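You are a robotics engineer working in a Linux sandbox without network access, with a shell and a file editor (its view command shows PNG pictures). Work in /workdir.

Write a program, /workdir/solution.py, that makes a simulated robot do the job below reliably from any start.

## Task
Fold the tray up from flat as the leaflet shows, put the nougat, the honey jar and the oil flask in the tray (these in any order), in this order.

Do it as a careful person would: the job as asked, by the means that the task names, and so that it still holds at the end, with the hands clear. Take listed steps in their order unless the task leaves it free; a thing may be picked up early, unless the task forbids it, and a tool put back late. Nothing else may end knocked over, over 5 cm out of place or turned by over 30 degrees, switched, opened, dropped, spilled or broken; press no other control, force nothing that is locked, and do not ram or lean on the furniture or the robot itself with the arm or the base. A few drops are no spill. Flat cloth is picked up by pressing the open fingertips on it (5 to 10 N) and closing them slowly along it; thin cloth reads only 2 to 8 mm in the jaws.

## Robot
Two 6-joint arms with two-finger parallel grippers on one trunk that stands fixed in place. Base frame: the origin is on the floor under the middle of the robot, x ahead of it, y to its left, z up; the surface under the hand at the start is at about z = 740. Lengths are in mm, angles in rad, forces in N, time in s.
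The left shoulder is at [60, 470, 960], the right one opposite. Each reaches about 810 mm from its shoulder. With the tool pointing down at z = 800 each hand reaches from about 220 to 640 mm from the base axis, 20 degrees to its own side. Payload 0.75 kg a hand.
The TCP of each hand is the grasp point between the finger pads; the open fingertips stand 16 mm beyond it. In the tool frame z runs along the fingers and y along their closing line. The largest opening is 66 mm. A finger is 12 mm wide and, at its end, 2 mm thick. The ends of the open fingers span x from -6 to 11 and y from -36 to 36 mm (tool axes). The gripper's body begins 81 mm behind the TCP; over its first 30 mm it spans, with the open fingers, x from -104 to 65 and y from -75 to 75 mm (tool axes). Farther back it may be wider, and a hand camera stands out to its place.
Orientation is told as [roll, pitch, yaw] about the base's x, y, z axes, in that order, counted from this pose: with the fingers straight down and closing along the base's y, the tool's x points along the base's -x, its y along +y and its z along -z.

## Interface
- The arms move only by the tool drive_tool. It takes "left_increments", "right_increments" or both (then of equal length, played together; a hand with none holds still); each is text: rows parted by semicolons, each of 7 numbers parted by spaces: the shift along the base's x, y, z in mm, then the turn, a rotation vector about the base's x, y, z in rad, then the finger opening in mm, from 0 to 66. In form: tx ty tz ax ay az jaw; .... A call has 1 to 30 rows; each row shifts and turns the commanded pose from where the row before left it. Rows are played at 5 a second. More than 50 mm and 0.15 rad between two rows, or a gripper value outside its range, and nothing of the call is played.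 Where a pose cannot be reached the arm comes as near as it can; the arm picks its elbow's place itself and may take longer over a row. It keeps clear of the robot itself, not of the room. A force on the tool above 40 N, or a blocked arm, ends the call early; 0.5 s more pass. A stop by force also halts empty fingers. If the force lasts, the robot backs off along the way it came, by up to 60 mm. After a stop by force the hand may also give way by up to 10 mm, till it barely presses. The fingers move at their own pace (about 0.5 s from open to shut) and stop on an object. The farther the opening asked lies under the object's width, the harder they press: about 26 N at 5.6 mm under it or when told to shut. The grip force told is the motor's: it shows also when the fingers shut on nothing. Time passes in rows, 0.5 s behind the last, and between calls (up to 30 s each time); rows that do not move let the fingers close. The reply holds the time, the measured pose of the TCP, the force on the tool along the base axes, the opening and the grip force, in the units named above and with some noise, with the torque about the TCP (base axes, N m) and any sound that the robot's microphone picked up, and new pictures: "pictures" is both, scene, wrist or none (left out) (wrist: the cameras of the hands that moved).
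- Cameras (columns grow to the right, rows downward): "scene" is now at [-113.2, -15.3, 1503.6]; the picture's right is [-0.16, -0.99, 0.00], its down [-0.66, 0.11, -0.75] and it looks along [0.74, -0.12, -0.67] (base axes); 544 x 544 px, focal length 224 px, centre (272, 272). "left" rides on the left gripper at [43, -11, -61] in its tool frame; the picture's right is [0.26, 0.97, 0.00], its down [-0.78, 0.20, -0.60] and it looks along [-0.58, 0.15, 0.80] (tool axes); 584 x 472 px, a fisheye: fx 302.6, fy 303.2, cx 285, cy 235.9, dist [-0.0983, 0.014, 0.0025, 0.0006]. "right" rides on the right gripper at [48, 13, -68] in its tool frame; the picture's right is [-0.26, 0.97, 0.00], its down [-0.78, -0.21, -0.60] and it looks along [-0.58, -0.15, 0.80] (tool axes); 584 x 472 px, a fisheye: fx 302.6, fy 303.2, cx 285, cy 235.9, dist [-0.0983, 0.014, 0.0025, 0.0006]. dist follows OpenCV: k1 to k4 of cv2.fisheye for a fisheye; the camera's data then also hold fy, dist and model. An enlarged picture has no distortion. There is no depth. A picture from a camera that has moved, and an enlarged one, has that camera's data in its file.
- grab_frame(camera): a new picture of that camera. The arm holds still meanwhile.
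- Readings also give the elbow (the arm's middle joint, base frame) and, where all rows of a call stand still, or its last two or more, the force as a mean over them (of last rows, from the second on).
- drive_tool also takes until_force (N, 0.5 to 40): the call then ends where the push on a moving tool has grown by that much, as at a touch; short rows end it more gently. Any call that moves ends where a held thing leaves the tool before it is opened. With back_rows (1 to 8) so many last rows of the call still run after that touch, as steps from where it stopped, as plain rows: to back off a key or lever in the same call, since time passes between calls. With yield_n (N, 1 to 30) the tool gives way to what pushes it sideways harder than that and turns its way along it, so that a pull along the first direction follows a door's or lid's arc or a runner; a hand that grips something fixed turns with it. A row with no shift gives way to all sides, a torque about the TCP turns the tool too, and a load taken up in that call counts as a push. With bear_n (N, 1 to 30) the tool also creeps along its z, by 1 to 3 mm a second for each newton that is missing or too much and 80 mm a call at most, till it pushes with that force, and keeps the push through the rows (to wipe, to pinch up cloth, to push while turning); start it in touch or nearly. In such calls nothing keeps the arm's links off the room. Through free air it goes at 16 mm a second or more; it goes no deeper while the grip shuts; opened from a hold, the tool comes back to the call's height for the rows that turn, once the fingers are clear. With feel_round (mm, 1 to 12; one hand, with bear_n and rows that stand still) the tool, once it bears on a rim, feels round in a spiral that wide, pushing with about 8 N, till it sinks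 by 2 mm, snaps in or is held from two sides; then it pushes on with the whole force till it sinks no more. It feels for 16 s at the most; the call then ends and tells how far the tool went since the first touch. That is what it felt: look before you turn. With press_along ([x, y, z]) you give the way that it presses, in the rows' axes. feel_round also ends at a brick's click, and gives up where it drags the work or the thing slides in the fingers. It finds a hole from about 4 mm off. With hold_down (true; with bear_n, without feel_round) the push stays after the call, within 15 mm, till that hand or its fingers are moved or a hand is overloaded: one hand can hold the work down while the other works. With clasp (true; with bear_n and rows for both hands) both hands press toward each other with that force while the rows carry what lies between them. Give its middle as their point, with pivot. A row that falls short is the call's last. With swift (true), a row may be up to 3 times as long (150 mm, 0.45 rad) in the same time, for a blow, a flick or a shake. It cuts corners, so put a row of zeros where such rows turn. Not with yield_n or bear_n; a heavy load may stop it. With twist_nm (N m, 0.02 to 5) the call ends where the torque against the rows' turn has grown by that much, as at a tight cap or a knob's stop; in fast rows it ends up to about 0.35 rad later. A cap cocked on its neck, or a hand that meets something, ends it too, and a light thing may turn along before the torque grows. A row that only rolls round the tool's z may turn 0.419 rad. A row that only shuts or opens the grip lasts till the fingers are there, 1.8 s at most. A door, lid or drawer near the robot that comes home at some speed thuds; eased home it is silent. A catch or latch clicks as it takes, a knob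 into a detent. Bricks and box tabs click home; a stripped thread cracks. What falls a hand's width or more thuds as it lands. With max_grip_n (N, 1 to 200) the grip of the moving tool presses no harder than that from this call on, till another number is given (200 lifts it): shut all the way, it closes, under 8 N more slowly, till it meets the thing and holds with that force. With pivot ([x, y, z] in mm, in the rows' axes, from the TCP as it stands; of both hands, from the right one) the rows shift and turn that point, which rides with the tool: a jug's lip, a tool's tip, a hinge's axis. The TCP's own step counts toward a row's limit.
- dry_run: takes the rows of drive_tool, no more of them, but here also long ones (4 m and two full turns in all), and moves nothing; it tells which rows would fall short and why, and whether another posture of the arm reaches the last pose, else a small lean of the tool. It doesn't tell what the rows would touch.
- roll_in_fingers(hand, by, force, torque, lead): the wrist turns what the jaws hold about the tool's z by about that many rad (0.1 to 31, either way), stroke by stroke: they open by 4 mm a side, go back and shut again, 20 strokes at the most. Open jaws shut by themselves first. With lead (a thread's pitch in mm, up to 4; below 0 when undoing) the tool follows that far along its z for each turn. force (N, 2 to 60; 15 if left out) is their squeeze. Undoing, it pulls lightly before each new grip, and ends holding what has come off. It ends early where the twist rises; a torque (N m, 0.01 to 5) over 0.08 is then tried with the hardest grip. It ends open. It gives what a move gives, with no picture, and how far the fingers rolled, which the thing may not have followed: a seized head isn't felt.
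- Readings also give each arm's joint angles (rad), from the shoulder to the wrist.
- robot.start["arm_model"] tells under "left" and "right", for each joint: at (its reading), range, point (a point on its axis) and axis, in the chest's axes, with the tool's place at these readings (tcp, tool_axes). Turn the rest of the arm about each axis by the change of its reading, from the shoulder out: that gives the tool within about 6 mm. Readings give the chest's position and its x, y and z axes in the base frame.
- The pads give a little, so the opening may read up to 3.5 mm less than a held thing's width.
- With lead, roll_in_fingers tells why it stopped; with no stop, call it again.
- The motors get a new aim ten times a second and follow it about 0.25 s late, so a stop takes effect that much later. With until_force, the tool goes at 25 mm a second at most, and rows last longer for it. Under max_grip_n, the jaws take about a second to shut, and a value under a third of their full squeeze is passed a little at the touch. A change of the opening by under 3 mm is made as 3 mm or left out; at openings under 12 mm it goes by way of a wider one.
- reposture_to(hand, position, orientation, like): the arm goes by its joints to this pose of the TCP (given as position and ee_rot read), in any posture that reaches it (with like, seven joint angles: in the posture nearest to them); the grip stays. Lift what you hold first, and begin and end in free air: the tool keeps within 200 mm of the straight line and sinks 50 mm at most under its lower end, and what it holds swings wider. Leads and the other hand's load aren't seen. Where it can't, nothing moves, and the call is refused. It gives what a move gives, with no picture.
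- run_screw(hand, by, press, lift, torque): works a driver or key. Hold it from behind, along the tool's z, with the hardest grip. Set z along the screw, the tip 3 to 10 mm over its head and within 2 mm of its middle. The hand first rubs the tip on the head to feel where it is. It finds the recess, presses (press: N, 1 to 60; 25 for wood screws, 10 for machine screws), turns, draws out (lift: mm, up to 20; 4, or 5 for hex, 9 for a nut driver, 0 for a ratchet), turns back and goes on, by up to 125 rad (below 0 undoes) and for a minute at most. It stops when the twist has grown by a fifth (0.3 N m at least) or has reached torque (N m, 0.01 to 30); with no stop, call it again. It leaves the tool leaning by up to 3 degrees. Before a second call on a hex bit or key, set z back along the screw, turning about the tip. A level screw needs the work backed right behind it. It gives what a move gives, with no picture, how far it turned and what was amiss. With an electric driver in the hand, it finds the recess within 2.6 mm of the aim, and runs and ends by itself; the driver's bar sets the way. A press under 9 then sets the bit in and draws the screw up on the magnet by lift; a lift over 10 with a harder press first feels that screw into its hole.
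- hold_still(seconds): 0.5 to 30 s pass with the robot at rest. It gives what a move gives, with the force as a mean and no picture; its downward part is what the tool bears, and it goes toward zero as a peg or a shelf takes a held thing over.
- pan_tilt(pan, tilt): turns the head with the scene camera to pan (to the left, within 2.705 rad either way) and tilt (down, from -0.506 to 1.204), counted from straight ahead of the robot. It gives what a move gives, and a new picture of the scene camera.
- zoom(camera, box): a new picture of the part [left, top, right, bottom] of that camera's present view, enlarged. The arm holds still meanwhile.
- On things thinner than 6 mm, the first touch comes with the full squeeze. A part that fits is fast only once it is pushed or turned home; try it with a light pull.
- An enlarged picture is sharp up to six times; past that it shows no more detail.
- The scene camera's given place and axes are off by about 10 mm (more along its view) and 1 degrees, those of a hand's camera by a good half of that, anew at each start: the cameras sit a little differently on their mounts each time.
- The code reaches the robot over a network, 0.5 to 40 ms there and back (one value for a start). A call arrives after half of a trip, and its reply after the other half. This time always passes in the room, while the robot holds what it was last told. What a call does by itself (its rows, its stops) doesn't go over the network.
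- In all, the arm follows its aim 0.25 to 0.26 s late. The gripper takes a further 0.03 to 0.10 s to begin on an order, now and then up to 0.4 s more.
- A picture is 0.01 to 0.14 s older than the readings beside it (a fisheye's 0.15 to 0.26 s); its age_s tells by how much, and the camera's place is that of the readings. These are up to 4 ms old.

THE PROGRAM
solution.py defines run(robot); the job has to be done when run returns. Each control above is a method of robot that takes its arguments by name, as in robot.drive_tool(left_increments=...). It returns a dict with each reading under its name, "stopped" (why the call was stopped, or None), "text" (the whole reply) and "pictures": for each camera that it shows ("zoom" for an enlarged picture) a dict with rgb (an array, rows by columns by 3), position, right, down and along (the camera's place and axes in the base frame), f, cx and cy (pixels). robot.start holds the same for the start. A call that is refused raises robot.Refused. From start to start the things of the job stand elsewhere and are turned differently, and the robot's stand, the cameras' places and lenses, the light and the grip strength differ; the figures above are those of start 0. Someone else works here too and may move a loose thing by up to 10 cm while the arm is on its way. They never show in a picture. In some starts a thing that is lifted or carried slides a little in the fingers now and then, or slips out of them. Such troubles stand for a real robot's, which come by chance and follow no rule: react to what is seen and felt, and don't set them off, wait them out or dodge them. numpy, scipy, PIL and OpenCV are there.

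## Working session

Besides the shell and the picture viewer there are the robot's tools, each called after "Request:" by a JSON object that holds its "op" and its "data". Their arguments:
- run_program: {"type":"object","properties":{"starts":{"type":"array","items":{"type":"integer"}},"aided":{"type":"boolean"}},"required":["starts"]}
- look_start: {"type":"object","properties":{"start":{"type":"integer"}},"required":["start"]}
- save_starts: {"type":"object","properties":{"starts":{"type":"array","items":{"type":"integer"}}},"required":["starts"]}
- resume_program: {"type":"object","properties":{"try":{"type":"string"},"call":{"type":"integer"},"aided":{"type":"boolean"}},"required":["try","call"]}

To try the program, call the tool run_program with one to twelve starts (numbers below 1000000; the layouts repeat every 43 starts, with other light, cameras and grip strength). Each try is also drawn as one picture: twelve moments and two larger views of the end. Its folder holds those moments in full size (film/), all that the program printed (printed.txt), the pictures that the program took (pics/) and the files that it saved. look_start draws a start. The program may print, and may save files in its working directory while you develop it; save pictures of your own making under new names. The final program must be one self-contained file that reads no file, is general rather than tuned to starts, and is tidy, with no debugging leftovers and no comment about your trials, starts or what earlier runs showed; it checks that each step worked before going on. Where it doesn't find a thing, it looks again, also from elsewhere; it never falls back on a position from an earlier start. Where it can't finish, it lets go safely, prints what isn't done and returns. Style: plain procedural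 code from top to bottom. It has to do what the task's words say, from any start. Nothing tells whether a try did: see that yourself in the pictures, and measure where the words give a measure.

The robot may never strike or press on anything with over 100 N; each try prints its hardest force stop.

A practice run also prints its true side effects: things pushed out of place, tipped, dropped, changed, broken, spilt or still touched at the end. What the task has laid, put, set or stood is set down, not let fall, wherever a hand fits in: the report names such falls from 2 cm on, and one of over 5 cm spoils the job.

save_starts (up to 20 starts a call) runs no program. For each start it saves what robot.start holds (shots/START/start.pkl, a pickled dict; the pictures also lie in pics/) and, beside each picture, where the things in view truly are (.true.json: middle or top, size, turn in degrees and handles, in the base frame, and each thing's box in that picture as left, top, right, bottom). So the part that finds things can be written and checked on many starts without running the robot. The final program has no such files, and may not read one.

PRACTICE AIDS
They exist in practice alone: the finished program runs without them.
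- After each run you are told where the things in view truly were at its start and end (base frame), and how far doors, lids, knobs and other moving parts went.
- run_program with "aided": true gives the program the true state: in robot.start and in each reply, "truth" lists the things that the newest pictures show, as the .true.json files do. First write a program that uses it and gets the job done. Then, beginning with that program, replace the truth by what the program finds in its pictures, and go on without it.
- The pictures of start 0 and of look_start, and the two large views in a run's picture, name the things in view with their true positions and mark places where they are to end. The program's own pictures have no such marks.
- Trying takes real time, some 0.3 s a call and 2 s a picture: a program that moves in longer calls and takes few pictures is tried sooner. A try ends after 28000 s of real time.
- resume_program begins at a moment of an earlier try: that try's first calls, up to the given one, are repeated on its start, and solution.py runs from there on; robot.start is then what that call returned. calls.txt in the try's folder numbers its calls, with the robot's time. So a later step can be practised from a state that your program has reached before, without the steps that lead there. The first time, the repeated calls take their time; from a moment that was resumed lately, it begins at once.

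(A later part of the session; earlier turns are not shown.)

Request:
{"op": "run_program", "data": {"starts": [0,2,4,5,6,8,9,11], "aided": true}}

```text
start 0: the program ran to its end; ended at 1077 s after 844 calls; force stops 0; side effects: none; picture: runs/070_start0/film.png
truly, at the start (base frame, mm): tray middle [376.0, -76.0, 741.0], turned 94.0 degrees; nougat middle [436.0, 253.0, 756.0], turned -86.0 degrees; tray inside top [372.0, -76.0, 743.0], turned 94.0 degrees; honey jar middle [325.0, 243.0, 772.0], turned 64.0 degrees; oil flask middle [496.0, -496.0, 803.0], turned -166.0 degrees; tray right inner wall middle [361.0, 128.0, 741.0], turned to 0.0 degrees (shut 90.0, open 0.0); tray right wall top middle [363.0, 98.0, 741.0], turned to 0.0 degrees (shut 90.0, open 0.0); tray right outer wall middle [365.0, 69.0, 741.0], turned to 0.0 degrees (shut 90.0, open 0.0); tray right back ear middle [274.0, 62.0, 741.0], turned to 0.0 degrees (shut 90.0, open 0.0); tray right front ear middle [457.0, 75.0, 741.0], turned to 0.0 degrees (shut 90.0, open 0.0); tray back wall middle [283.0, -83.0, 741.0], turned to 0.0 degrees (shut 90.0, open 0.0); tray left back ear middle [294.0, -227.0, 741.0], turned to 0.0 degrees (shut 90.0, open 0.0); tray left outer wall middle [386.0, -221.0, 741.0], turned to 0.0 degrees (shut 90.0, open 0.0); tray front wall middle [468.0, -69.0, 741.0], turned to 0.0 degrees (shut 90.0, open 0.0); tray left wall top middle [388.0, -250.0, 741.0], turned to 0.0 degrees (shut 90.0, open 0.0); tray left inner wall middle [390.0, -280.0, 741.0], turned to 0.0 degrees (shut 90.0, open 0.0)
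truly, at the end (base frame, mm): tray middle [386.0, -4.0, 741.0], turned 90.0 degrees; nougat middle [387.0, 56.0, 759.0], turned -89.0 degrees; tray inside top [382.0, -4.0, 743.0], turned 90.0 degrees; honey jar middle [387.0, -16.0, 775.0], turned 19.0 degrees; oil flask middle [387.0, -78.0, 806.0], turned -76.0 degrees; tray left wall top middle [386.0, -119.0, 795.0], turned to 86.0 degrees (shut 90.0, open 0.0); tray right wall top middle [387.0, 111.0, 795.0], turned to 85.6 degrees (shut 90.0, open 0.0); tray left outer wall middle [386.0, -123.0, 768.0], turned to 89.5 degrees (shut 90.0, open 0.0); tray left inner wall middle [386.0, -116.0, 769.0], turned to 93.2 degrees (shut 90.0, open 0.0); tray right back ear middle [349.0, 111.0, 767.0], turned to 89.6 degrees (shut 90.0, open 0.0); tray right outer wall middle [387.0, 114.0, 768.0], turned to 89.5 degrees (shut 90.0, open 0.0); tray right inner wall middle [387.0, 107.0, 769.0], turned to 93.6 degrees (shut 90.0, open 0.0)
truly, parts that move: tray right inner wall turns from 90 (shut) to 0 (open) degrees: 0 at the start, 0 to 110 on the way, 93.6 at the end; tray right wall top turns from 90 (shut) to 0 (open) degrees: 0 at the start, -0.1 to 99.2 on the way, 85.6 at the end; tray right outer wall turns from 90 (shut) to 0 (open) degrees: 0 at the start, -0.1 to 90.6 on the way, 89.5 at the end; tray right back ear turns from 90 (shut) to 0 (open) degrees: 0 at the start, -12.3 to 150 on the way, 89.6 at the end; tray right front ear turns from 90 (shut) to 0 (open) degrees: 0 at the start, -0.1 to 140.5 on the way, 89.6 at the end; tray back wall turns from 90 (shut) to 0 (open) degrees: 0 at the start, 0 to 140.5 on the way, 89.4 at the end; tray left back ear turns from 90 (shut) to 0 (open)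 degrees: 0 at the start, -12.3 to 150.7 on the way, 89.6 at the end; tray left outer wall turns from 90 (shut) to 0 (open) degrees: 0 at the start, -0.1 to 90.5 on the way, 89.5 at the end
cal 26, parked 96, slid 145, near 258, walls 343, ears 456, left 611, folded 729, filled 844 | clicks 4 | N=89 F=89 LN=90 LF=90 RN=90 RF=90 Lo=90 Lt=86 Li=94 Ro=90 Rt=86 Ri=93

start 2: the program ran to its end; ended at 1140 s after 871 calls; force stops 0; side effects: none; picture: runs/070_start2/film.png
truly, at the start (base frame, mm): tray middle [307.0, -103.0, 741.0], turned -84.0 degrees; nougat middle [436.0, 121.0, 756.0], turned -123.0 degrees; tray inside top [311.0, -102.0, 743.0], turned -84.0 degrees; honey jar middle [333.0, 256.0, 772.0], turned 166.0 degrees; oil flask middle [440.0, -324.0, 803.0], turned -95.0 degrees; tray left back ear middle [383.0, 50.0, 741.0], turned to 0.0 degrees (shut 90.0, open 0.0); tray left outer wall middle [292.0, 41.0, 741.0], turned to 0.0 degrees (shut 90.0, open 0.0); tray left wall top middle [289.0, 71.0, 741.0], turned to 0.0 degrees (shut 90.0, open 0.0); tray left inner wall middle [286.0, 100.0, 741.0], turned to 0.0 degrees (shut 90.0, open 0.0); tray left front ear middle [201.0, 32.0, 741.0], turned to 0.0 degrees (shut 90.0, open 0.0); tray back wall middle [399.0, -93.0, 741.0], turned to 0.0 degrees (shut 90.0, open 0.0); tray right outer wall middle [322.0, -247.0, 741.0], turned to 0.0 degrees (shut 90.0, open 0.0); tray right wall top middle [325.0, -277.0, 741.0], turned to 0.0 degrees (shut 90.0, open 0.0); tray right back ear middle [413.0, -237.0, 741.0], turned to 0.0 degrees (shut 90.0, open 0.0); tray front wall middle [214.0, -112.0, 741.0], turned to 0.0 degrees (shut 90.0, open 0.0); tray right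 inner wall middle [328.0, -306.0, 741.0], turned to 0.0 degrees (shut 90.0, open 0.0)
truly, at the end (base frame, mm): tray middle [381.0, -16.0, 741.0], turned -90.0 degrees; nougat middle [384.0, 45.0, 759.0], turned -90.0 degrees; tray inside top [385.0, -16.0, 743.0], turned -90.0 degrees; honey jar middle [385.0, -36.0, 775.0], turned 122.0 degrees; oil flask middle [387.0, -87.0, 806.0], turned -19.0 degrees; tray right wall top middle [380.0, -131.0, 795.0], turned to 85.5 degrees (shut 90.0, open 0.0); tray left wall top middle [381.0, 100.0, 795.0], turned to 86.9 degrees (shut 90.0, open 0.0); tray right outer wall middle [380.0, -134.0, 768.0], turned to 89.5 degrees (shut 90.0, open 0.0); tray left front ear middle [344.0, 100.0, 767.0], turned to 89.6 degrees (shut 90.0, open 0.0); tray right inner wall middle [380.0, -127.0, 769.0], turned to 93.7 degrees (shut 90.0, open 0.0); tray left outer wall middle [381.0, 103.0, 768.0], turned to 89.5 degrees (shut 90.0, open 0.0); tray left inner wall middle [381.0, 96.0, 769.0], turned to 92.3 degrees (shut 90.0, open 0.0)
truly, parts that move: tray left back ear turns from 90 (shut) to 0 (open) degrees: 0 at the start, -0.1 to 148.4 on the way, 89.6 at the end; tray left outer wall turns from 90 (shut) to 0 (open) degrees: 0 at the start, -0.1 to 90.6 on the way, 89.5 at the end; tray left wall top turns from 90 (shut) to 0 (open) degrees: 0 at the start, -1 to 98.8 on the way, 86.9 at the end; tray left inner wall turns from 90 (shut) to 0 (open) degrees: 0 at the start, 0 to 109.9 on the way, 92.3 at the end; tray left front ear turns from 90 (shut) to 0 (open) degrees: 0 at the start, -23 to 148.4 on the way, 89.6 at the end; tray back wall turns from 90 (shut) to 0 (open) degrees: 0 at the start, 0 to 131.9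 on the way, 90 at the end; tray right outer wall turns from 90 (shut) to 0 (open) degrees: 0 at the start, -0.1 to 90.5 on the way, 89.5 at the end; tray right wall top turns from 90 (shut) to 0 (open) degrees: 0 at the start, -0.2 to 98.8 on the way, 85.5 at the end
cal 26, parked 132, slid 182, near 269, walls 351, ears 463, left 632, folded 757, filled 871 | clicks 4 | N=89 F=90 LN=90 LF=90 RN=90 RF=90 Lo=90 Lt=87 Li=92 Ro=90 Rt=86 Ri=94

start 4: the program ran to its end; ended at 1112 s after 847 calls; force stops 0; side effects: none; picture: runs/070_start4/film.png
truly, at the start (base frame, mm): tray middle [423.0, -60.0, 741.0], turned 125.0 degrees; nougat middle [453.0, 253.0, 756.0], turned -143.0 degrees; tray inside top [420.0, -63.0, 743.0], turned 125.0 degrees; honey jar middle [347.0, 298.0, 772.0], turned 119.0 degrees; oil flask middle [359.0, -361.0, 803.0], turned 106.0 degrees; tray right front ear middle [416.0, 111.0, 741.0], turned to 0.0 degrees (shut 90.0, open 0.0); tray right inner wall middle [306.0, 107.0, 741.0], turned to 0.0 degrees (shut 90.0, open 0.0); tray right wall top middle [323.0, 83.0, 741.0], turned to 0.0 degrees (shut 90.0, open 0.0); tray right outer wall middle [340.0, 59.0, 741.0], turned to 0.0 degrees (shut 90.0, open 0.0); tray right back ear middle [265.0, 6.0, 741.0], turned to 0.0 degrees (shut 90.0, open 0.0); tray back wall middle [347.0, -114.0, 741.0], turned to 0.0 degrees (shut 90.0, open 0.0); tray front wall middle [499.0, -7.0, 741.0], turned to 0.0 degrees (shut 90.0, open 0.0); tray left back ear middle [431.0, -231.0, 741.0], turned to 0.0 degrees (shut 90.0, open 0.0); tray left outer wall middle [506.0, -179.0, 741.0], turned to 0.0 degrees (shut 90.0, open 0.0); tray left wall top middle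 [523.0, -204.0, 741.0], turned to 0.0 degrees (shut 90.0, open 0.0); tray left inner wall middle [540.0, -228.0, 741.0], turned to 0.0 degrees (shut 90.0, open 0.0)
truly, at the end (base frame, mm): tray middle [385.0, -9.0, 741.0], turned 92.0 degrees; nougat middle [386.0, 52.0, 759.0], turned 92.0 degrees; tray inside top [381.0, -9.0, 743.0], turned 92.0 degrees; honey jar middle [389.0, -22.0, 775.0], turned 59.0 degrees; oil flask middle [391.0, -86.0, 806.0], turned -177.0 degrees; tray right wall top middle [382.0, 106.0, 795.0], turned to 84.9 degrees (shut 90.0, open 0.0); tray left wall top middle [389.0, -124.0, 795.0], turned to 85.4 degrees (shut 90.0, open 0.0); tray right back ear middle [345.0, 105.0, 767.0], turned to 89.6 degrees (shut 90.0, open 0.0); tray right outer wall middle [382.0, 109.0, 768.0], turned to 89.5 degrees (shut 90.0, open 0.0); tray right inner wall middle [382.0, 102.0, 769.0], turned to 94.3 degrees (shut 90.0, open 0.0); tray left outer wall middle [389.0, -128.0, 768.0], turned to 89.5 degrees (shut 90.0, open 0.0); tray left inner wall middle [388.0, -120.0, 769.0], turned to 93.8 degrees (shut 90.0, open 0.0)
truly, parts that move: tray right front ear turns from 90 (shut) to 0 (open) degrees: 0 at the start, -0.1 to 148.1 on the way, 89.6 at the end; tray right inner wall turns from 90 (shut) to 0 (open) degrees: 0 at the start, 0 to 107.8 on the way, 94.3 at the end; tray right wall top turns from 90 (shut) to 0 (open) degrees: 0 at the start, -0.1 to 99.2 on the way, 84.9 at the end; tray right outer wall turns from 90 (shut) to 0 (open) degrees: 0 at the start, -0.1 to 90.5 on the way, 89.5 at the end; tray right back ear turns from 90 (shut) to 0 (open) degrees: 0 at the start, -23.7 to 150.3 on the way, 89.6 at the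 end; tray back wall turns from 90 (shut) to 0 (open) degrees: 0 at the start, 0 to 144.7 on the way, 89.4 at the end; tray front wall turns from 90 (shut) to 0 (open) degrees: 0 at the start, 0 to 131.6 on the way, 89.6 at the end; tray left back ear turns from 90 (shut) to 0 (open) degrees: 0 at the start, -23.7 to 150 on the way, 89.6 at the end
cal 26, parked 127, slid 179, near 274, walls 357, ears 467, left 591, folded 734, filled 847 | clicks 4 | N=89 F=90 LN=90 LF=90 RN=90 RF=90 Lo=90 Lt=85 Li=94 Ro=90 Rt=85 Ri=94

start 5: the program ran to its end; ended at 548 s after 490 calls; force stops 0; side effects: none; picture: runs/070_start5/film.png
truly, at the start (base frame, mm): tray middle [369.0, -102.0, 741.0], turned -130.0 degrees; nougat middle [590.0, 223.0, 756.0], turned -55.0 degrees; tray inside top [372.0, -104.0, 743.0], turned -130.0 degrees; honey jar middle [394.0, 266.0, 772.0], turned -2.0 degrees; oil flask middle [305.0, -344.0, 803.0], turned 137.0 degrees; tray left front ear middle [392.0, 68.0, 741.0], turned to 0.0 degrees (shut 90.0, open 0.0); tray right back ear middle [346.0, -272.0, 741.0], turned to 0.0 degrees (shut 90.0, open 0.0); tray right outer wall middle [276.0, -213.0, 741.0], turned to 0.0 degrees (shut 90.0, open 0.0); tray back wall middle [441.0, -162.0, 741.0], turned to 0.0 degrees (shut 90.0, open 0.0); tray right wall top middle [257.0, -236.0, 741.0], turned to 0.0 degrees (shut 90.0, open 0.0); tray front wall middle [298.0, -42.0, 741.0], turned to 0.0 degrees (shut 90.0, open 0.0); tray right inner wall middle [238.0, -258.0, 741.0], turned to 0.0 degrees (shut 90.0, open 0.0); tray left outer wall middle [463.0, 9.0, 741.0], turned to 0.0 degrees (shut 90.0, open 0.0); tray left wall top middle [482.0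, 32.0, 741.0], turned to 0.0 degrees (shut 90.0, open 0.0); tray left inner wall middle [501.0, 54.0, 741.0], turned to 0.0 degrees (shut 90.0, open 0.0); tray right front ear middle [206.0, -153.0, 741.0], turned to 0.0 degrees (shut 90.0, open 0.0)
truly, at the end (base frame, mm): tray middle [385.0, 7.0, 741.0], turned -89.0 degrees; nougat middle [585.0, 477.0, 756.0], turned 2.0 degrees; tray inside top [389.0, 7.0, 743.0], turned -89.0 degrees; honey jar middle [383.0, 498.0, 772.0], turned 29.0 degrees; oil flask middle [442.0, -484.0, 803.0], turned 107.0 degrees; tray front wall middle [317.0, 6.0, 768.0], turned to 86.6 degrees (shut 90.0, open 0.0); tray back wall middle [479.0, 10.0, 742.0], turned to 0.0 degrees (shut 90.0, open 0.0); tray right inner wall middle [391.0, -197.0, 742.0], turned to -0.0 degrees (shut 90.0, open 0.0); tray right wall top middle [390.0, -167.0, 742.0], turned to 0.1 degrees (shut 90.0, open 0.0); tray right front ear middle [315.0, -138.0, 766.0], turned to -11.5 degrees (shut 90.0, open 0.0); tray right outer wall middle [389.0, -138.0, 742.0], turned to 0.0 degrees (shut 90.0, open 0.0); tray left outer wall middle [382.0, 152.0, 742.0], turned to 0.0 degrees (shut 90.0, open 0.0); tray left front ear middle [308.0, 149.0, 766.0], turned to -11.5 degrees (shut 90.0, open 0.0); tray left back ear middle [473.0, 154.0, 742.0], turned to 0.0 degrees (shut 90.0, open 0.0); tray right back ear middle [481.0, -135.0, 742.0], turned to 0.0 degrees (shut 90.0, open 0.0); tray left wall top middle [381.0, 182.0, 742.0], turned to 0.1 degrees (shut 90.0, open 0.0)
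truly, parts that move: tray left front ear turns from 90 (shut) to 0 (open) degrees: 0 at the start, -25.3 to 0 on the way, -11.5 at the end; tray right back ear turns from 90 (shut) to 0 (open) degrees: 0 at the start, 0 to 0 on the way, 0 at the end; tray right outer wall turns from 90 (shut) to 0 (open) degrees: 0 at the start, 0 to 0.1 on the way, 0 at the end; tray back wall turns from 90 (shut) to 0 (open) degrees: 0 at the start, 0 to 0 on the way, 0 at the end; tray right wall top turns from 90 (shut) to 0 (open) degrees: 0 at the start, 0 to 0.1 on the way, 0.1 at the end; tray front wall turns from 90 (shut) to 0 (open) degrees: 0 at the start, 0 to 145.2 on the way, 86.6 at the end; tray right inner wall turns from 90 (shut) to 0 (open) degrees: 0 at the start, 0 to 0 on the way, -0 at the end; tray left outer wall turns from 90 (shut) to 0 (open) degrees: 0 at the start, 0 to 0.1 on the way, 0 at the end
TROUBLE a long wall does not stand up
cal 26, parked 139, slid 191 | clicks 0 | N=87 LN=-12 RN=-12

start 6: the program ran to its end; ended at 1097 s after 837 calls; force stops 0; side effects: none; picture: runs/070_start6/film.png
truly, at the start (base frame, mm): tray middle [332.0, -6.0, 741.0], turned -112.0 degrees; nougat middle [577.0, 190.0, 756.0], turned -21.0 degrees; tray inside top [336.0, -7.0, 743.0], turned -112.0 degrees; honey jar middle [469.0, 453.0, 772.0], turned -178.0 degrees; oil flask middle [419.0, -311.0, 803.0], turned -144.0 degrees; tray right back ear middle [365.0, -174.0, 741.0], turned to 0.0 degrees (shut 90.0, open 0.0); tray right outer wall middle [279.0, -141.0, 741.0], turned to 0.0 degrees (shut 90.0, open 0.0); tray back wall middle [419.0, -40.0, 741.0], turned to 0.0 degrees (shut 90.0, open 0.0); tray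 right wall top middle [268.0, -169.0, 741.0], turned to 0.0 degrees (shut 90.0, open 0.0); tray right inner wall middle [257.0, -196.0, 741.0], turned to 0.0 degrees (shut 90.0, open 0.0); tray left front ear middle [300.0, 162.0, 741.0], turned to 0.0 degrees (shut 90.0, open 0.0); tray left outer wall middle [386.0, 129.0, 741.0], turned to 0.0 degrees (shut 90.0, open 0.0); tray left wall top middle [397.0, 157.0, 741.0], turned to 0.0 degrees (shut 90.0, open 0.0); tray right front ear middle [194.0, -107.0, 741.0], turned to 0.0 degrees (shut 90.0, open 0.0); tray left inner wall middle [407.0, 184.0, 741.0], turned to 0.0 degrees (shut 90.0, open 0.0); tray front wall middle [246.0, 28.0, 741.0], turned to 0.0 degrees (shut 90.0, open 0.0)
truly, at the end (base frame, mm): tray middle [391.0, -7.0, 741.0], turned -92.0 degrees; nougat middle [393.0, 54.0, 759.0], turned -91.0 degrees; tray inside top [395.0, -7.0, 743.0], turned -92.0 degrees; honey jar middle [392.0, -20.0, 775.0], turned 89.0 degrees; oil flask middle [389.0, -84.0, 806.0], turned -87.0 degrees; tray right wall top middle [387.0, -122.0, 795.0], turned to 83.6 degrees (shut 90.0, open 0.0); tray left wall top middle [395.0, 109.0, 795.0], turned to 85.7 degrees (shut 90.0, open 0.0); tray right outer wall middle [387.0, -125.0, 768.0], turned to 89.5 degrees (shut 90.0, open 0.0); tray right inner wall middle [387.0, -118.0, 769.0], turned to 95.6 degrees (shut 90.0, open 0.0); tray left outer wall middle [395.0, 112.0, 768.0], turned to 89.5 degrees (shut 90.0, open 0.0); tray left inner wall middle [395.0, 105.0, 769.0], turned to 93.5 degrees (shut 90.0, open 0.0)
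truly, parts that move: tray right back ear turns from 90 (shut) to 0 (open) degrees: 0 at the start, 0 to 148.1 on the way, 89.6 at the end; tray right outer wall turns from 90 (shut) to 0 (open) degrees: 0 at the start, -0.1 to 90.5 on the way, 89.5 at the end; tray back wall turns from 90 (shut) to 0 (open) degrees: 0 at the start, 0 to 130.8 on the way, 89.5 at the end; tray right wall top turns from 90 (shut) to 0 (open) degrees: 0 at the start, 0 to 99.2 on the way, 83.6 at the end; tray right inner wall turns from 90 (shut) to 0 (open) degrees: 0 at the start, 0 to 110.7 on the way, 95.6 at the end; tray left front ear turns from 90 (shut) to 0 (open) degrees: 0 at the start, -18.2 to 149.9 on the way, 89.6 at the end; tray left outer wall turns from 90 (shut) to 0 (open) degrees: 0 at the start, -0.1 to 90.6 on the way, 89.5 at the end; tray left wall top turns from 90 (shut) to 0 (open) degrees: 0 at the start, -0.1 to 99.6 on the way, 85.7 at the end
cal 26, parked 98, slid 151, near 242, walls 325, ears 437, left 597, folded 718, filled 837 | clicks 4 | N=89 F=90 LN=90 LF=90 RN=90 RF=90 Lo=90 Lt=86 Li=94 Ro=90 Rt=84 Ri=96

start 8: the program ran to its end; ended at 1106 s after 863 calls; force stops 1, the hardest at 40 N; side effects: none; picture: runs/070_start8/film.png
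truly, at the start (base frame, mm): tray middle [268.0, -16.0, 741.0], turned -74.0 degrees; nougat middle [506.0, 125.0, 756.0], turned -8.0 degrees; tray inside top [272.0, -15.0, 743.0], turned -74.0 degrees; honey jar middle [306.0, 212.0, 772.0], turned -16.0 degrees; oil flask middle [503.0, -152.0, 803.0], turned 27.0 degrees; tray right outer wall middle [307.0, -156.0, 741.0], turned to 0.0 degrees (shut 90.0, open 0.0); tray right wall top middle [316.0, -184.0, 741.0], turned to 0.0 degrees (shut 90.0, open 0.0); tray right inner wall middle [324.0, -213.0, 741.0], turned to 0.0 degrees (shut 90.0, open 0.0); tray right back ear middle [396.0, -130.0, 741.0], turned to 0.0 degrees (shut 90.0, open 0.0); tray right front ear middle [219.0, -180.0, 741.0], turned to 0.0 degrees (shut 90.0, open 0.0); tray left back ear middle [317.0, 148.0, 741.0], turned to 0.0 degrees (shut 90.0, open 0.0); tray back wall middle [358.0, 9.0, 741.0], turned to 0.0 degrees (shut 90.0, open 0.0); tray front wall middle [178.0, -41.0, 741.0], turned to 0.0 degrees (shut 90.0, open 0.0); tray left wall top middle [221.0, 152.0, 741.0], turned to 0.0 degrees (shut 90.0, open 0.0); tray left inner wall middle [213.0, 180.0, 741.0], turned to 0.0 degrees (shut 90.0, open 0.0); tray left outer wall middle [229.0, 123.0, 741.0], turned to 0.0 degrees (shut 90.0, open 0.0)
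truly, at the end (base frame, mm): tray middle [377.0, -6.0, 741.0], turned -89.0 degrees; nougat middle [377.0, 55.0, 759.0], turned -89.0 degrees; tray inside top [381.0, -6.0, 743.0], turned -89.0 degrees; honey jar middle [380.0, -20.0, 775.0], turned -30.0 degrees; oil flask middle [381.0, -80.0, 806.0], turned 88.0 degrees; tray left wall top middle [375.0, 109.0, 795.0], turned to 85.8 degrees (shut 90.0, open 0.0); tray right wall top middle [380.0, -122.0, 795.0], turned to 85.3 degrees (shut 90.0, open 0.0); tray left outer wall middle [375.0, 112.0, 768.0], turned to 89.5 degrees (shut 90.0, open 0.0); tray left front ear middle [337.0, 108.0, 767.0], turned to 89.6 degrees (shut 90.0, open 0.0); tray left inner wall middle [375.0, 105.0, 769.0], turned to 93.4 degrees (shut 90.0, open 0.0); tray right outer wall middle [380.0, -125.0, 768.0], turned to 89.5 degrees (shut 90.0, open 0.0); tray right inner wall middle [380.0, -118.0, 769.0], turned to 93.9 degrees (shut 90.0, open 0.0)
truly, parts that move: tray right outer wall turns from 90 (shut) to 0 (open) degrees: 0 at the start, -0.1 to 90.6 on the way, 89.5 at the end; tray right wall top turns from 90 (shut) to 0 (open) degrees: 0 at the start, 0 to 99.1 on the way, 85.3 at the end; tray right inner wall turns from 90 (shut) to 0 (open) degrees: 0 at the start, 0 to 110.7 on the way, 93.9 at the end; tray right back ear turns from 90 (shut) to 0 (open) degrees: 0 at the start, 0 to 149.7 on the way, 89.6 at the end; tray right front ear turns from 90 (shut) to 0 (open) degrees: 0 at the start, -18.7 to 149.3 on the way, 89.6 at the end; tray left back ear turns from 90 (shut) to 0 (open) degrees: 0 at the start, 0 to 147.6 on the way, 89.6 at the end; tray back wall turns from 90 (shut) to 0 (open)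 degrees: 0 at the start, 0 to 130.5 on the way, 89.4 at the end; tray front wall turns from 90 (shut) to 0 (open) degrees: 0 at the start, 0 to 142.9 on the way, 89.4 at the end
cal 26, parked 136, slid 219, near 310, walls 395, ears 507, left 627, folded 748, filled 863 | clicks 4 | N=89 F=89 LN=90 LF=90 RN=90 RF=90 Lo=90 Lt=86 Li=93 Ro=90 Rt=85 Ri=94

start 9: the program ran to its end; ended at 1244 s after 936 calls; force stops 0; side effects: none; picture: runs/070_start9/film.png
truly, at the start (base frame, mm): tray middle [332.0, -95.0, 741.0], turned 111.0 degrees; nougat middle [423.0, 242.0, 756.0], turned 134.0 degrees; tray inside top [328.0, -96.0, 743.0], turned 111.0 degrees; honey jar middle [495.0, 326.0, 772.0], turned 3.0 degrees; oil flask middle [462.0, -404.0, 803.0], turned 87.0 degrees; tray right front ear middle [366.0, 73.0, 741.0], turned to 0.0 degrees (shut 90.0, open 0.0); tray right wall top middle [269.0, 68.0, 741.0], turned to 0.0 degrees (shut 90.0, open 0.0); tray right outer wall middle [280.0, 40.0, 741.0], turned to 0.0 degrees (shut 90.0, open 0.0); tray right inner wall middle [258.0, 96.0, 741.0], turned to 0.0 degrees (shut 90.0, open 0.0); tray left outer wall middle [384.0, -230.0, 741.0], turned to 0.0 degrees (shut 90.0, open 0.0); tray left wall top middle [395.0, -258.0, 741.0], turned to 0.0 degrees (shut 90.0, open 0.0); tray right back ear middle [194.0, 7.0, 741.0], turned to 0.0 degrees (shut 90.0, open 0.0); tray left front ear middle [470.0, -197.0, 741.0], turned to 0.0 degrees (shut 90.0, open 0.0); tray front wall middle [419.0, -61.0, 741.0], turned to 0.0 degrees (shut 90.0, open 0.0); tray left inner wall middle [406.0, -285.0, 741.0], turned to 0.0 degrees (shut 90.0, open 0.0); tray left back ear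 middle [299.0, -263.0, 741.0], turned to 0.0 degrees (shut 90.0, open 0.0)
truly, at the end (base frame, mm): tray middle [377.0, -1.0, 741.0], turned 91.0 degrees; nougat middle [378.0, 63.0, 759.0], turned 91.0 degrees; tray inside top [373.0, -1.0, 743.0], turned 91.0 degrees; honey jar middle [382.0, -13.0, 775.0], turned -77.0 degrees; oil flask middle [379.0, -73.0, 806.0], turned 164.0 degrees; tray right wall top middle [374.0, 114.0, 795.0], turned to 85.6 degrees (shut 90.0, open 0.0); tray left wall top middle [379.0, -117.0, 795.0], turned to 86.0 degrees (shut 90.0, open 0.0); tray right outer wall middle [374.0, 117.0, 768.0], turned to 89.5 degrees (shut 90.0, open 0.0); tray right back ear middle [337.0, 113.0, 767.0], turned to 89.6 degrees (shut 90.0, open 0.0); tray right inner wall middle [374.0, 110.0, 769.0], turned to 93.6 degrees (shut 90.0, open 0.0); tray left outer wall middle [379.0, -120.0, 768.0], turned to 89.5 degrees (shut 90.0, open 0.0); tray left inner wall middle [379.0, -113.0, 769.0], turned to 93.2 degrees (shut 90.0, open 0.0)
truly, parts that move: tray right front ear turns from 90 (shut) to 0 (open) degrees: 0 at the start, -0.2 to 148.4 on the way, 89.6 at the end; tray right wall top turns from 90 (shut) to 0 (open) degrees: 0 at the start, -1.5 to 98.2 on the way, 85.6 at the end; tray right outer wall turns from 90 (shut) to 0 (open) degrees: 0 at the start, -0.1 to 90.6 on the way, 89.5 at the end; tray right inner wall turns from 90 (shut) to 0 (open) degrees: 0 at the start, 0 to 111.4 on the way, 93.6 at the end; tray left outer wall turns from 90 (shut) to 0 (open) degrees: 0 at the start, -0.1 to 90.5 on the way, 89.5 at the end; tray left wall top turns from 90 (shut) to 0 (open) degrees: 0 at the start, -1.2 to 99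 on the way, 86 at the end; tray right back ear turns from 90 (shut) to 0 (open) degrees: 0 at the start, -22.6 to 147.7 on the way, 89.6 at the end; tray left front ear turns from 90 (shut) to 0 (open) degrees: 0 at the start, -0.3 to 149 on the way, 89.6 at the end
cal 26, parked 127, slid 175, near 289, walls 375, ears 486, left 653, folded 819, filled 936 | clicks 4 | N=89 F=90 LN=90 LF=90 RN=90 RF=90 Lo=90 Lt=86 Li=94 Ro=90 Rt=86 Ri=93

start 11: the program ran to its end; ended at 1123 s after 873 calls; force stops 0; side effects: none; picture: runs/070_start11/film.png
truly, at the start (base frame, mm): tray middle [507.0, 13.0, 741.0], turned 80.0 degrees; nougat middle [339.0, 291.0, 756.0], turned 76.0 degrees; tray inside top [503.0, 14.0, 743.0], turned 80.0 degrees; honey jar middle [396.0, 194.0, 772.0], turned -87.0 degrees; oil flask middle [294.0, -365.0, 803.0], turned -28.0 degrees; tray left back ear middle [392.0, -113.0, 741.0], turned to 0.0 degrees (shut 90.0, open 0.0); tray left wall top middle [477.0, -159.0, 741.0], turned to 0.0 degrees (shut 90.0, open 0.0); tray left outer wall middle [482.0, -129.0, 741.0], turned to 0.0 degrees (shut 90.0, open 0.0); tray left inner wall middle [472.0, -188.0, 741.0], turned to 0.0 degrees (shut 90.0, open 0.0); tray back wall middle [416.0, 30.0, 741.0], turned to 0.0 degrees (shut 90.0, open 0.0); tray left front ear middle [573.0, -145.0, 741.0], turned to 0.0 degrees (shut 90.0, open 0.0); tray front wall middle [599.0, -3.0, 741.0], turned to 0.0 degrees (shut 90.0, open 0.0); tray right back ear middle [442.0, 172.0, 741.0], turned to 0.0 degrees (shut 90.0, open 0.0); tray right outer wall middle [533.0, 156.0, 741.0], turned to 0.0 degrees (shut 90.0, open 0.0); tray right wall top middle [538.0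, 186.0, 741.0], turned to 0.0 degrees (shut 90.0, open 0.0); tray right front ear middle [623.0, 140.0, 741.0], turned to 0.0 degrees (shut 90.0, open 0.0)
truly, at the end (base frame, mm): tray middle [393.0, -10.0, 741.0], turned 88.0 degrees; nougat middle [399.0, 49.0, 759.0], turned 88.0 degrees; tray inside top [389.0, -10.0, 743.0], turned 88.0 degrees; honey jar middle [395.0, -24.0, 775.0], turned -135.0 degrees; oil flask middle [391.0, -87.0, 806.0], turned 31.0 degrees; tray left wall top middle [389.0, -126.0, 795.0], turned to 85.9 degrees (shut 90.0, open 0.0); tray right wall top middle [398.0, 105.0, 795.0], turned to 86.2 degrees (shut 90.0, open 0.0); tray left outer wall middle [389.0, -129.0, 768.0], turned to 89.5 degrees (shut 90.0, open 0.0); tray right back ear middle [361.0, 106.0, 767.0], turned to 89.6 degrees (shut 90.0, open 0.0); tray left inner wall middle [389.0, -122.0, 769.0], turned to 93.3 degrees (shut 90.0, open 0.0); tray right outer wall middle [398.0, 108.0, 768.0], turned to 89.5 degrees (shut 90.0, open 0.0); tray right inner wall middle [398.0, 101.0, 769.0], turned to 93.0 degrees (shut 90.0, open 0.0)
truly, parts that move: tray left back ear turns from 90 (shut) to 0 (open) degrees: 0 at the start, -12.7 to 148 on the way, 89.6 at the end; tray left wall top turns from 90 (shut) to 0 (open) degrees: 0 at the start, 0 to 98.9 on the way, 85.9 at the end; tray left outer wall turns from 90 (shut) to 0 (open) degrees: 0 at the start, -0.1 to 90.5 on the way, 89.5 at the end; tray left inner wall turns from 90 (shut) to 0 (open) degrees: 0 at the start, 0 to 110 on the way, 93.3 at the end; tray back wall turns from 90 (shut) to 0 (open) degrees: 0 at the start, 0 to 140.7 on the way, 89.4 at the end; tray left front ear turns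 from 90 (shut) to 0 (open) degrees: 0 at the start, -0.1 to 147.7 on the way, 89.6 at the end; tray front wall turns from 90 (shut) to 0 (open) degrees: 0 at the start, 0 to 130.6 on the way, 89.8 at the end; tray right back ear turns from 90 (shut) to 0 (open) degrees: 0 at the start, -12.7 to 149.2 on the way, 89.6 at the end
cal 26, parked 134, slid 191, near 273, walls 361, ears 474, left 640, folded 759, filled 873 | clicks 4 | N=89 F=90 LN=90 LF=90 RN=90 RF=90 Lo=90 Lt=86 Li=93 Ro=90 Rt=86 Ri=93
```

```bash
cd /workdir; sed -n '/CHECKPOINT parked/,$p' runs/070_start5/states.txt | cut -c1-130 | head -30; grep -E "recognise|learn" runs/070_start5/log.txt | awk '$1>185 && $1<300' | cut -c1-150
```

```text
CHECKPOINT parked 139
slid #170 t193   | tray 383 7 91 
CHECKPOINT slid 191
loose True #243 t272  N=16 | tray 384 7 91 
top #274 t307 tip [-24  29  28] F [ 4  4 34] w 53.5 N=144 LN=-23 RN=-23 | tray 385 6 91 
back #278 t313 tip [-27  87  83] F [-1  1 -3] w 52.7 N=86 LN=-10 RN=-10 | tray 384 7 91 
wall 14
top #314 t352 tip [-23  32  29] F [15  1 30] w 52.3 N=142 LN=-18 RN=-18 | tray 386 5 91 
back #318 t358 tip [-33  78  84] F [ 1  0 -4] w 51.9 N=86 LN=-10 RN=-10 | tray 385 7 91 
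wall 14
top #354 t397 tip [-23  32  29] F [13  3 29] w 52.7 N=142 LN=-19 RN=-19 | tray 385 7 91 
back #358 t403 tip [-29  77  85] F [ 0 -1 -4] w 52.3 N=86 LN=-10 RN=-10 | tray 385 7 91 
wall 14
top #398 t445 tip [-22  29  28] F [14  4 34] w 52.5 N=145 LN=-24 RN=-24 | tray 386 7 91 
back #402 t451 tip [-39  78  84] F [-1  1 -4] w 52.1 N=86 LN=-11 RN=-11 | tray 386 7 91 
wall 14
top #438 t490 tip [-23  32  28] F [14  2 29] w 52.3 N=143 LN=-21 RN=-21 | tray 386 6 91 
back #442 t496 tip [-32  76  83] F [ 0  0 -4] w 51.9 N=86 LN=-11 RN=-11 | tray 386 7 91 
wall 14
top #483 t539 tip [-23  29  28] F [ 5  5 37] w 52.9 N=145 LN=-25 RN=-25 | tray 386 7 91 
back #487 t545 tip [-31  78  86] F [ 1 -1 -3] w 52.1 N=87 LN=-12 RN=-12 | tray 385 7 91 
wall 14
TROUBLE a long wall does not stand up
188 learn left 134 [ 0.1 -0.3 -0.1] [-0.1 -0.1  0. ] [ 0. -0.  0.  0.  0.  0. -0.  0.  0. -0. -0. -0.]
190 learn right 114 [ 0.  -0.1 -0. ] [-0.1 -0.   0. ] [ 0. -0. -0.  0. -0.  0.  0.  0.  0. -0. -0. -0.]
194 learn left 126 [ 0.2 -0.8 -0.4] [-0.   0.   0.1] [ 0.  0.  0. -0.  0. -0. -0.  0.  0. -0. -0. -0.]
196 learn right 121 [-0.2 -0.1 -0.2] [-0.   0.1 -0.1] [ 0. -0.  0. -0.  0. -0. -0. -0. -0. -0. -0. -0.]
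246 learn right 120 [-0.6  0.8 -0. ] [-0.   0.1 -0.1] [-1. -0. -0. -0.  0. -0.  0.  0.  0. -0.  0.  0.]
252 learn right 114 [0.3 0.7 0.2] [-0. -0. -0.] [-0. -0. -0.  0. -0.  0.  0.  0.  0.  0.  0.  0.]
281 recognise 0 [   0. 2078. 2276. 2152. 1815. 1262.]
281 learn right 142 [0.3 0.4 0.1] [-0.  -0.1  0. ] [ 0. -0.  0.  0.  0. -0. -0. -0. -0.  0.  0.  0.]
284 learn right 55 [ 0.  -0.3 -0. ] [-0.   0.  -0.1] [-0.  0. -0.  0. -0. -0.  0.  0.  0. -0. -0. -0.]
290 learn right 45 [ 0.   0.2 -0.1] [ 0.1 -0.   0. ] [-0.  0.  0. -0.  0.  0. -0. -0. -0.  0.  0.  0.]
```

```bash
cd /workdir; for s in 0 2 4 6 8 9 11; do echo "== $s: $(grep -E '^(loose|wall|tilt|raised|seated|shape|ear )' runs/070_start$s/states.txt | awk '{printf "%s ", ($1=="loose"&&$2!~/#/)?"loose"$2:($1=="wall"?"wall"$2:($1=="tilt"?"t"$2:($1=="shape"?"sh":$1)))}')"; done; grep -E "force|stop" runs/070_start8/states.txt | head; grep -E "^loose #|^shape \[[0-9 ]\." runs/070_start{0,2,6,9,11}/states.txt | cut -c6-110
```

```text
== 0: looseFalse wall1 looseTrue wall83 looseTrue wall77 ear ear ear ear loose loose sh t6 sh seated sh loose sh t6 sh seated sh 
== 2: looseTrue wall86 looseTrue wall77 ear ear ear ear loose sh loose sh t6 sh seated sh loose sh t6 sh seated sh 
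== 4: looseTrue wall81 looseTrue wall76 ear ear ear ear loose sh t6 sh seated sh loose loose sh t6 sh seated sh 
== 6: looseTrue wall84 looseTrue wall75 ear ear ear ear loose sh loose sh t6 sh seated sh loose sh t6 sh seated sh 
== 8: looseTrue wall85 looseTrue wall75 ear ear ear ear loose sh t6 sh seated sh loose sh t6 sh seated sh 
== 9: looseFalse wall1 looseTrue wall86 looseTrue wall77 ear ear ear ear loose sh loose sh t6 sh seated sh loose sh loose sh t6 sh seated sh 
== 11: looseTrue wall83 looseTrue wall75 ear ear ear ear loose sh loose sh t6 sh seated sh loose sh t6 sh seated sh 
  # 268 row 2 (right hand): the force on the tool passed its limit at 40 N (the re
070_start0/states.txt:loose #513 t646   | tray 385 -6 90 
070_start0/states.txt:loose #539 t676  Li=4 | tray 384 -7 90 
070_start0/states.txt:loose #655 t828  Ro=-0 Ri=3 | tray 386 -7 90 
070_start2/states.txt:loose #515 t663  Li=2 | tray 386 -15 90 
070_start2/states.txt:loose #556 t724  Lt=8 Li=4 | tray 387 -20 90 
070_start2/states.txt:loose #682 t887  Ro=0 Ri=8 | tray 384 -16 90 
070_start6/states.txt:loose #485 t626   | tray 389 -9 88 
070_start6/states.txt:shape [0. 3. 7.] : #500 t656  F=88 Lt=9 | tray 390 -11 88 
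070_start6/states.txt:loose #522 t685  Lt=10 Li=1 | tray 390 -11 88 
070_start6/states.txt:loose #644 t845  Ro=-0 Ri=2 | tray 391 -9 87 
070_start9/states.txt:loose #538 t690  Li=3 | tray 379 -8 91 
070_start9/states.txt:loose #577 t755  F=89 Li=9 | tray 380 -10 91 
070_start9/states.txt:loose #700 t923  Ro=0 Ri=2 | tray 379 -7 91 
070_start9/states.txt:loose #745 t988  Ri=8 | tray 379 -5 91 
070_start11/states.txt:loose #523 t662   | tray 397 -12 87 
070_start11/states.txt:loose #562 t720  Li=10 | tray 397 -14 87 
070_start11/states.txt:loose #683 t874  Ro=-0 Ri=6 | tray 394 -13 87 
```

```bash
cd /workdir && ls && wc -l src/*.py dev.py exp.py && cat mk.sh && cat exp_full.py && cat dev.py
```

```text
__pycache__
dev.py
ed.py
exp.py
exp_full.py
lg.sh
mk.sh
mont.py
old
ortho.py
pics
runs
shots
solution.py
src
start0
summ.py
t1.py
t10.py
t11.py
t12.py
t13.py
t2.py
t3.py
t4.py
t5.py
t6.py
t7.py
t8.py
t9.py
tl.py
tmp
  127 src/a_geometry.py
  291 src/b_estimate.py
  243 src/c_arms.py
  112 src/d_survey.py
  111 src/e_items.py
  209 src/f_walls.py
  244 src/g_ends.py
  225 src/h_carry.py
   68 dev.py
   16 exp.py
 1646 total
cat src/[a-y]_*.py dev.py exp.py > solution.py
if [ -n "$1" ]; then echo "SAVED='$(base64 -w0 $(find runs/$1* -name $2.pkl | head -1))'" >> solution.py; fi
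python3 -m py_compile solution.py
STAGES=[('cal',lambda:(stand_by(*HANDS),find_blank(),learn_mounts(),calibrate(HIGH_LOOKS))),
 ('parked',lambda:(clear_bench(),items())),
 ('slid',lambda:(bring_to_bench(),state('slid'),calibrate(LOW_LOOKS[1:]))),
 ('near',lambda:fold_wall(1,156)),('walls',lambda:fold_wall(-1,130)),
 ('ears',lambda:[fold_ears(h) for h in HANDS]),
 ('left',lambda:(clear_bench(),close_end(LEFT))),('folded',lambda:close_end(RIGHT)),
 ('filled',lambda:(fill_tray(),items()))]
def run(robot):
    begin(robot); names=[n for n,_ in STAGES]; done=[]
    try:
        for name,f in STAGES[names.index(S.stage)+1 if hasattr(S,'stage') else 0:]:
            f(); S.stage=name; save(name); done.append(f'{name} {S.robot.n}')
            if name==LAST: break
    except Trouble as t: print('TROUBLE',t); _print('TROUBLE',t)
    _print(', '.join(done),'| clicks',S.clicks,'|',angles(D.ang))
LAST='filled'


import pickle,base64,inspect
np.set_printoptions(precision=1,suppress=True,linewidth=200)
AN=['N','F','LN','LF','RN','RF','Lo','Lt','Li','Ro','Rt','Ri']
L,R=LEFT,RIGHT
def DEBUG(*a): open('log.txt','a').write(str(S.robot.n)+' '+' '.join(map(str,a))+'\n')
_print=print
def print(*a): DEBUG('>',*a); open('states.txt','a').write(' '.join(map(str,a))+'\n')
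class Counter:
    def __init__(s,r): s._r=r; s.n=0; s.start=r.start; s.Refused=r.Refused
    def __getattr__(s,k):
        f=getattr(s._r,k)
        def g(**a):
            out=f(**a); s.n+=1
            pickle.dump((s.n,k,a,{x:y for x,y in out.items() if x not in('pictures','truth')}),open('calls.pkl','ab'))
            if out.get('truth'): note(out['truth'])
            for line in out['text'].split('\n'):
                if any(w in line.lower() for w in('click','sound','thud','crack','short','heard')): print('  #',s.n,line[:150])
            if out.get('stopped'): print('  #',s.n,out['stopped'][11:85])
            return out
        return g
D=SimpleNamespace(ang=np.zeros(12),tray=None,things={})
def note(truth):
    T={t['name']:t for t in truth}; D.things.update(T)
    if 'tray' in T:
        t=T['tray']; yaw=np.radians(t['yaw']); yaw+=np.pi*(np.sin(yaw)<0); D.tray=np.array([*t['centre'][:2],yaw]); D.tilt=(t['tilt'],t['centre'][2])
    if D.tray is None: return
    for n,t in T.items():
        if 'now' not in t or not n.startswith('tray'): continue
        p=spin([0,0,D.tray[2]]).T@(np.array(t['pivot'])-[*D.tray[:2],740]); e=1 if p[0]>0 else -1; s=1 if p[1]>0 else -1
        D.ang[EAR[e,s] if 'ear' in n else END[e] if 'outer' in n else END[e]+1 if 'top' in n else END[e]+2 if 'inner' in n else WALL[s]]=t['now']
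def begin(robot):
    S.robot=Counter(robot); S.reply=robot.start
    if 'SAVED' in globals():
        d=pickle.loads(base64.b64decode(SAVED)); S.robot.n=d.pop('n'); vars(D).update(d.pop('D')); S.carrying=False; [vars(i).update(at=a,turn=t) for i,(a,t) in zip(ITEMS,d.pop('items',[]))]; vars(S).update(d); [vars(o).setdefault('trim',np.zeros(3)) for o in S.order.values()]; return
    S.clicks=0; S.head=robot.start['pictures']['scene']; start_arms(); start_estimate(); D.scene={k:v for k,v in robot.start['pictures']['scene'].items() if k!='rgb'}
    if robot.start.get('truth'): note(robot.start['truth'])
def save(name):
    wait(); d={k:v for k,v in vars(S).items() if k not in('robot','reply')}; d['n']=S.robot.n; d['D']=vars(D); d['items']=[(getattr(i,'at',None),getattr(i,'turn',0)) for i in ITEMS]
    pickle.dump(d,open(name+'.pkl','wb')); print('CHECKPOINT',name,S.robot.n)
def close(P=(0,0,30),s=75):
    o,T=tray_frame(); u,v=project(D.scene,o+T@np.array(P,float),*stated_camera(D.scene)); S.robot.zoom(camera='scene',box=[int(u-s),int(v-s),int(u+s),int(v+s)])
def angles(a): return ' '.join(f"{n}={x:.0f}" for n,x in zip(AN,a) if abs(x)>1.5)
def changed():
    old=getattr(D,'shown',np.zeros(12)); k=abs(D.ang-old)>.8; D.shown=np.where(k,D.ang,old)
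    return ' '.join(f"{n}={x:.0f}" for n,x,c in zip(AN,D.ang,k) if c)
def state(tag,h=None,pt=TIP,P=(0,0,30),s=75):
    close(P,s); o,T=tray_frame()
    x='' if h is None else f"tip {np.round(where(h,pt)[0]).astype(int)} F {np.round(T.T@S.reply[h+'_wrist_force']).astype(int)} w {width(h)}"
    print(tag,f"#{S.robot.n} t{S.reply['t']:.0f}",x,changed(),D.tray is not None and f"| tray {D.tray[0]:.0f} {D.tray[1]:.0f} {np.degrees(D.tray[2]):.0f} {D.tilt if D.tilt[0] else ''}")
def true_angles(doubt=1): assume(ANGLES,D.ang,doubt)
_drive=drive
def drive(ways,points,step,frame=None,**options):
    want={h:joint_path(h,g,points[h],step,frame) for h,g in ways.items()}
    ok=_drive(ways,points,step,frame,**options); f=lambda a,d=1:' '.join(f'{x:.{d}f}' for x in a); T=(frame or tray_frame())[1]
    fr=[x for x in inspect.stack() if x.function not in('drive','work','travel','travel_both','arrive','press','bear')][0]
    for h,path in want.items():
        q,jaw,F=path[-1]; P,A=pose_at(h,q,points[h],frame); p,a=where(h,points[h],frame); lim=S.arm[h].limits
        bad=[k for k in range(6) if any(x[0][k]<lim[k,0] or x[0][k]>lim[k,1] for x in path)]
        if bad: print('  LIMIT',S.robot.n,fr.function,h,bad)
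        open('log.txt','a').write(f"{S.robot.n} {fr.function} {h[0]} n{len(path)} aim {f(P,0)} err {f(p-P)} rot {f(np.degrees(spin_of(a@A.T)))} F {f(T.T@F,0)} {f(T.T@S.order[h].trim,0) if F.any() else ''}| {f(T.T@S.reply[h+'_wrist_force'],0)} jaw {jaw:.0f} {width(h)} {S.reply[h+'_gripper_force']:.0f} {'' if ok else 'STOP'}\n")
    return ok
def handzoom(h,pt,s=50):
    m=S.mount[h]; c=dict(f=302.6,fy=303.2,cx=285,cy=235.9,model='fisheye',dist=[-0.0983,0.014,0.0025,0.0006])
    u,v=project(c,pt,m[0]+S.x[MOUNT[h]][:3],m[1]); S.robot.zoom(camera=h,box=[int(u-s),int(v-s),int(u+s),int(v+s)])
def items():
    print('ITEMS',*[(n[:3],D.things[n]['centre'],D.things[n].get('tilt')) for n in('nougat','honey jar','oil flask') if n in D.things])
```

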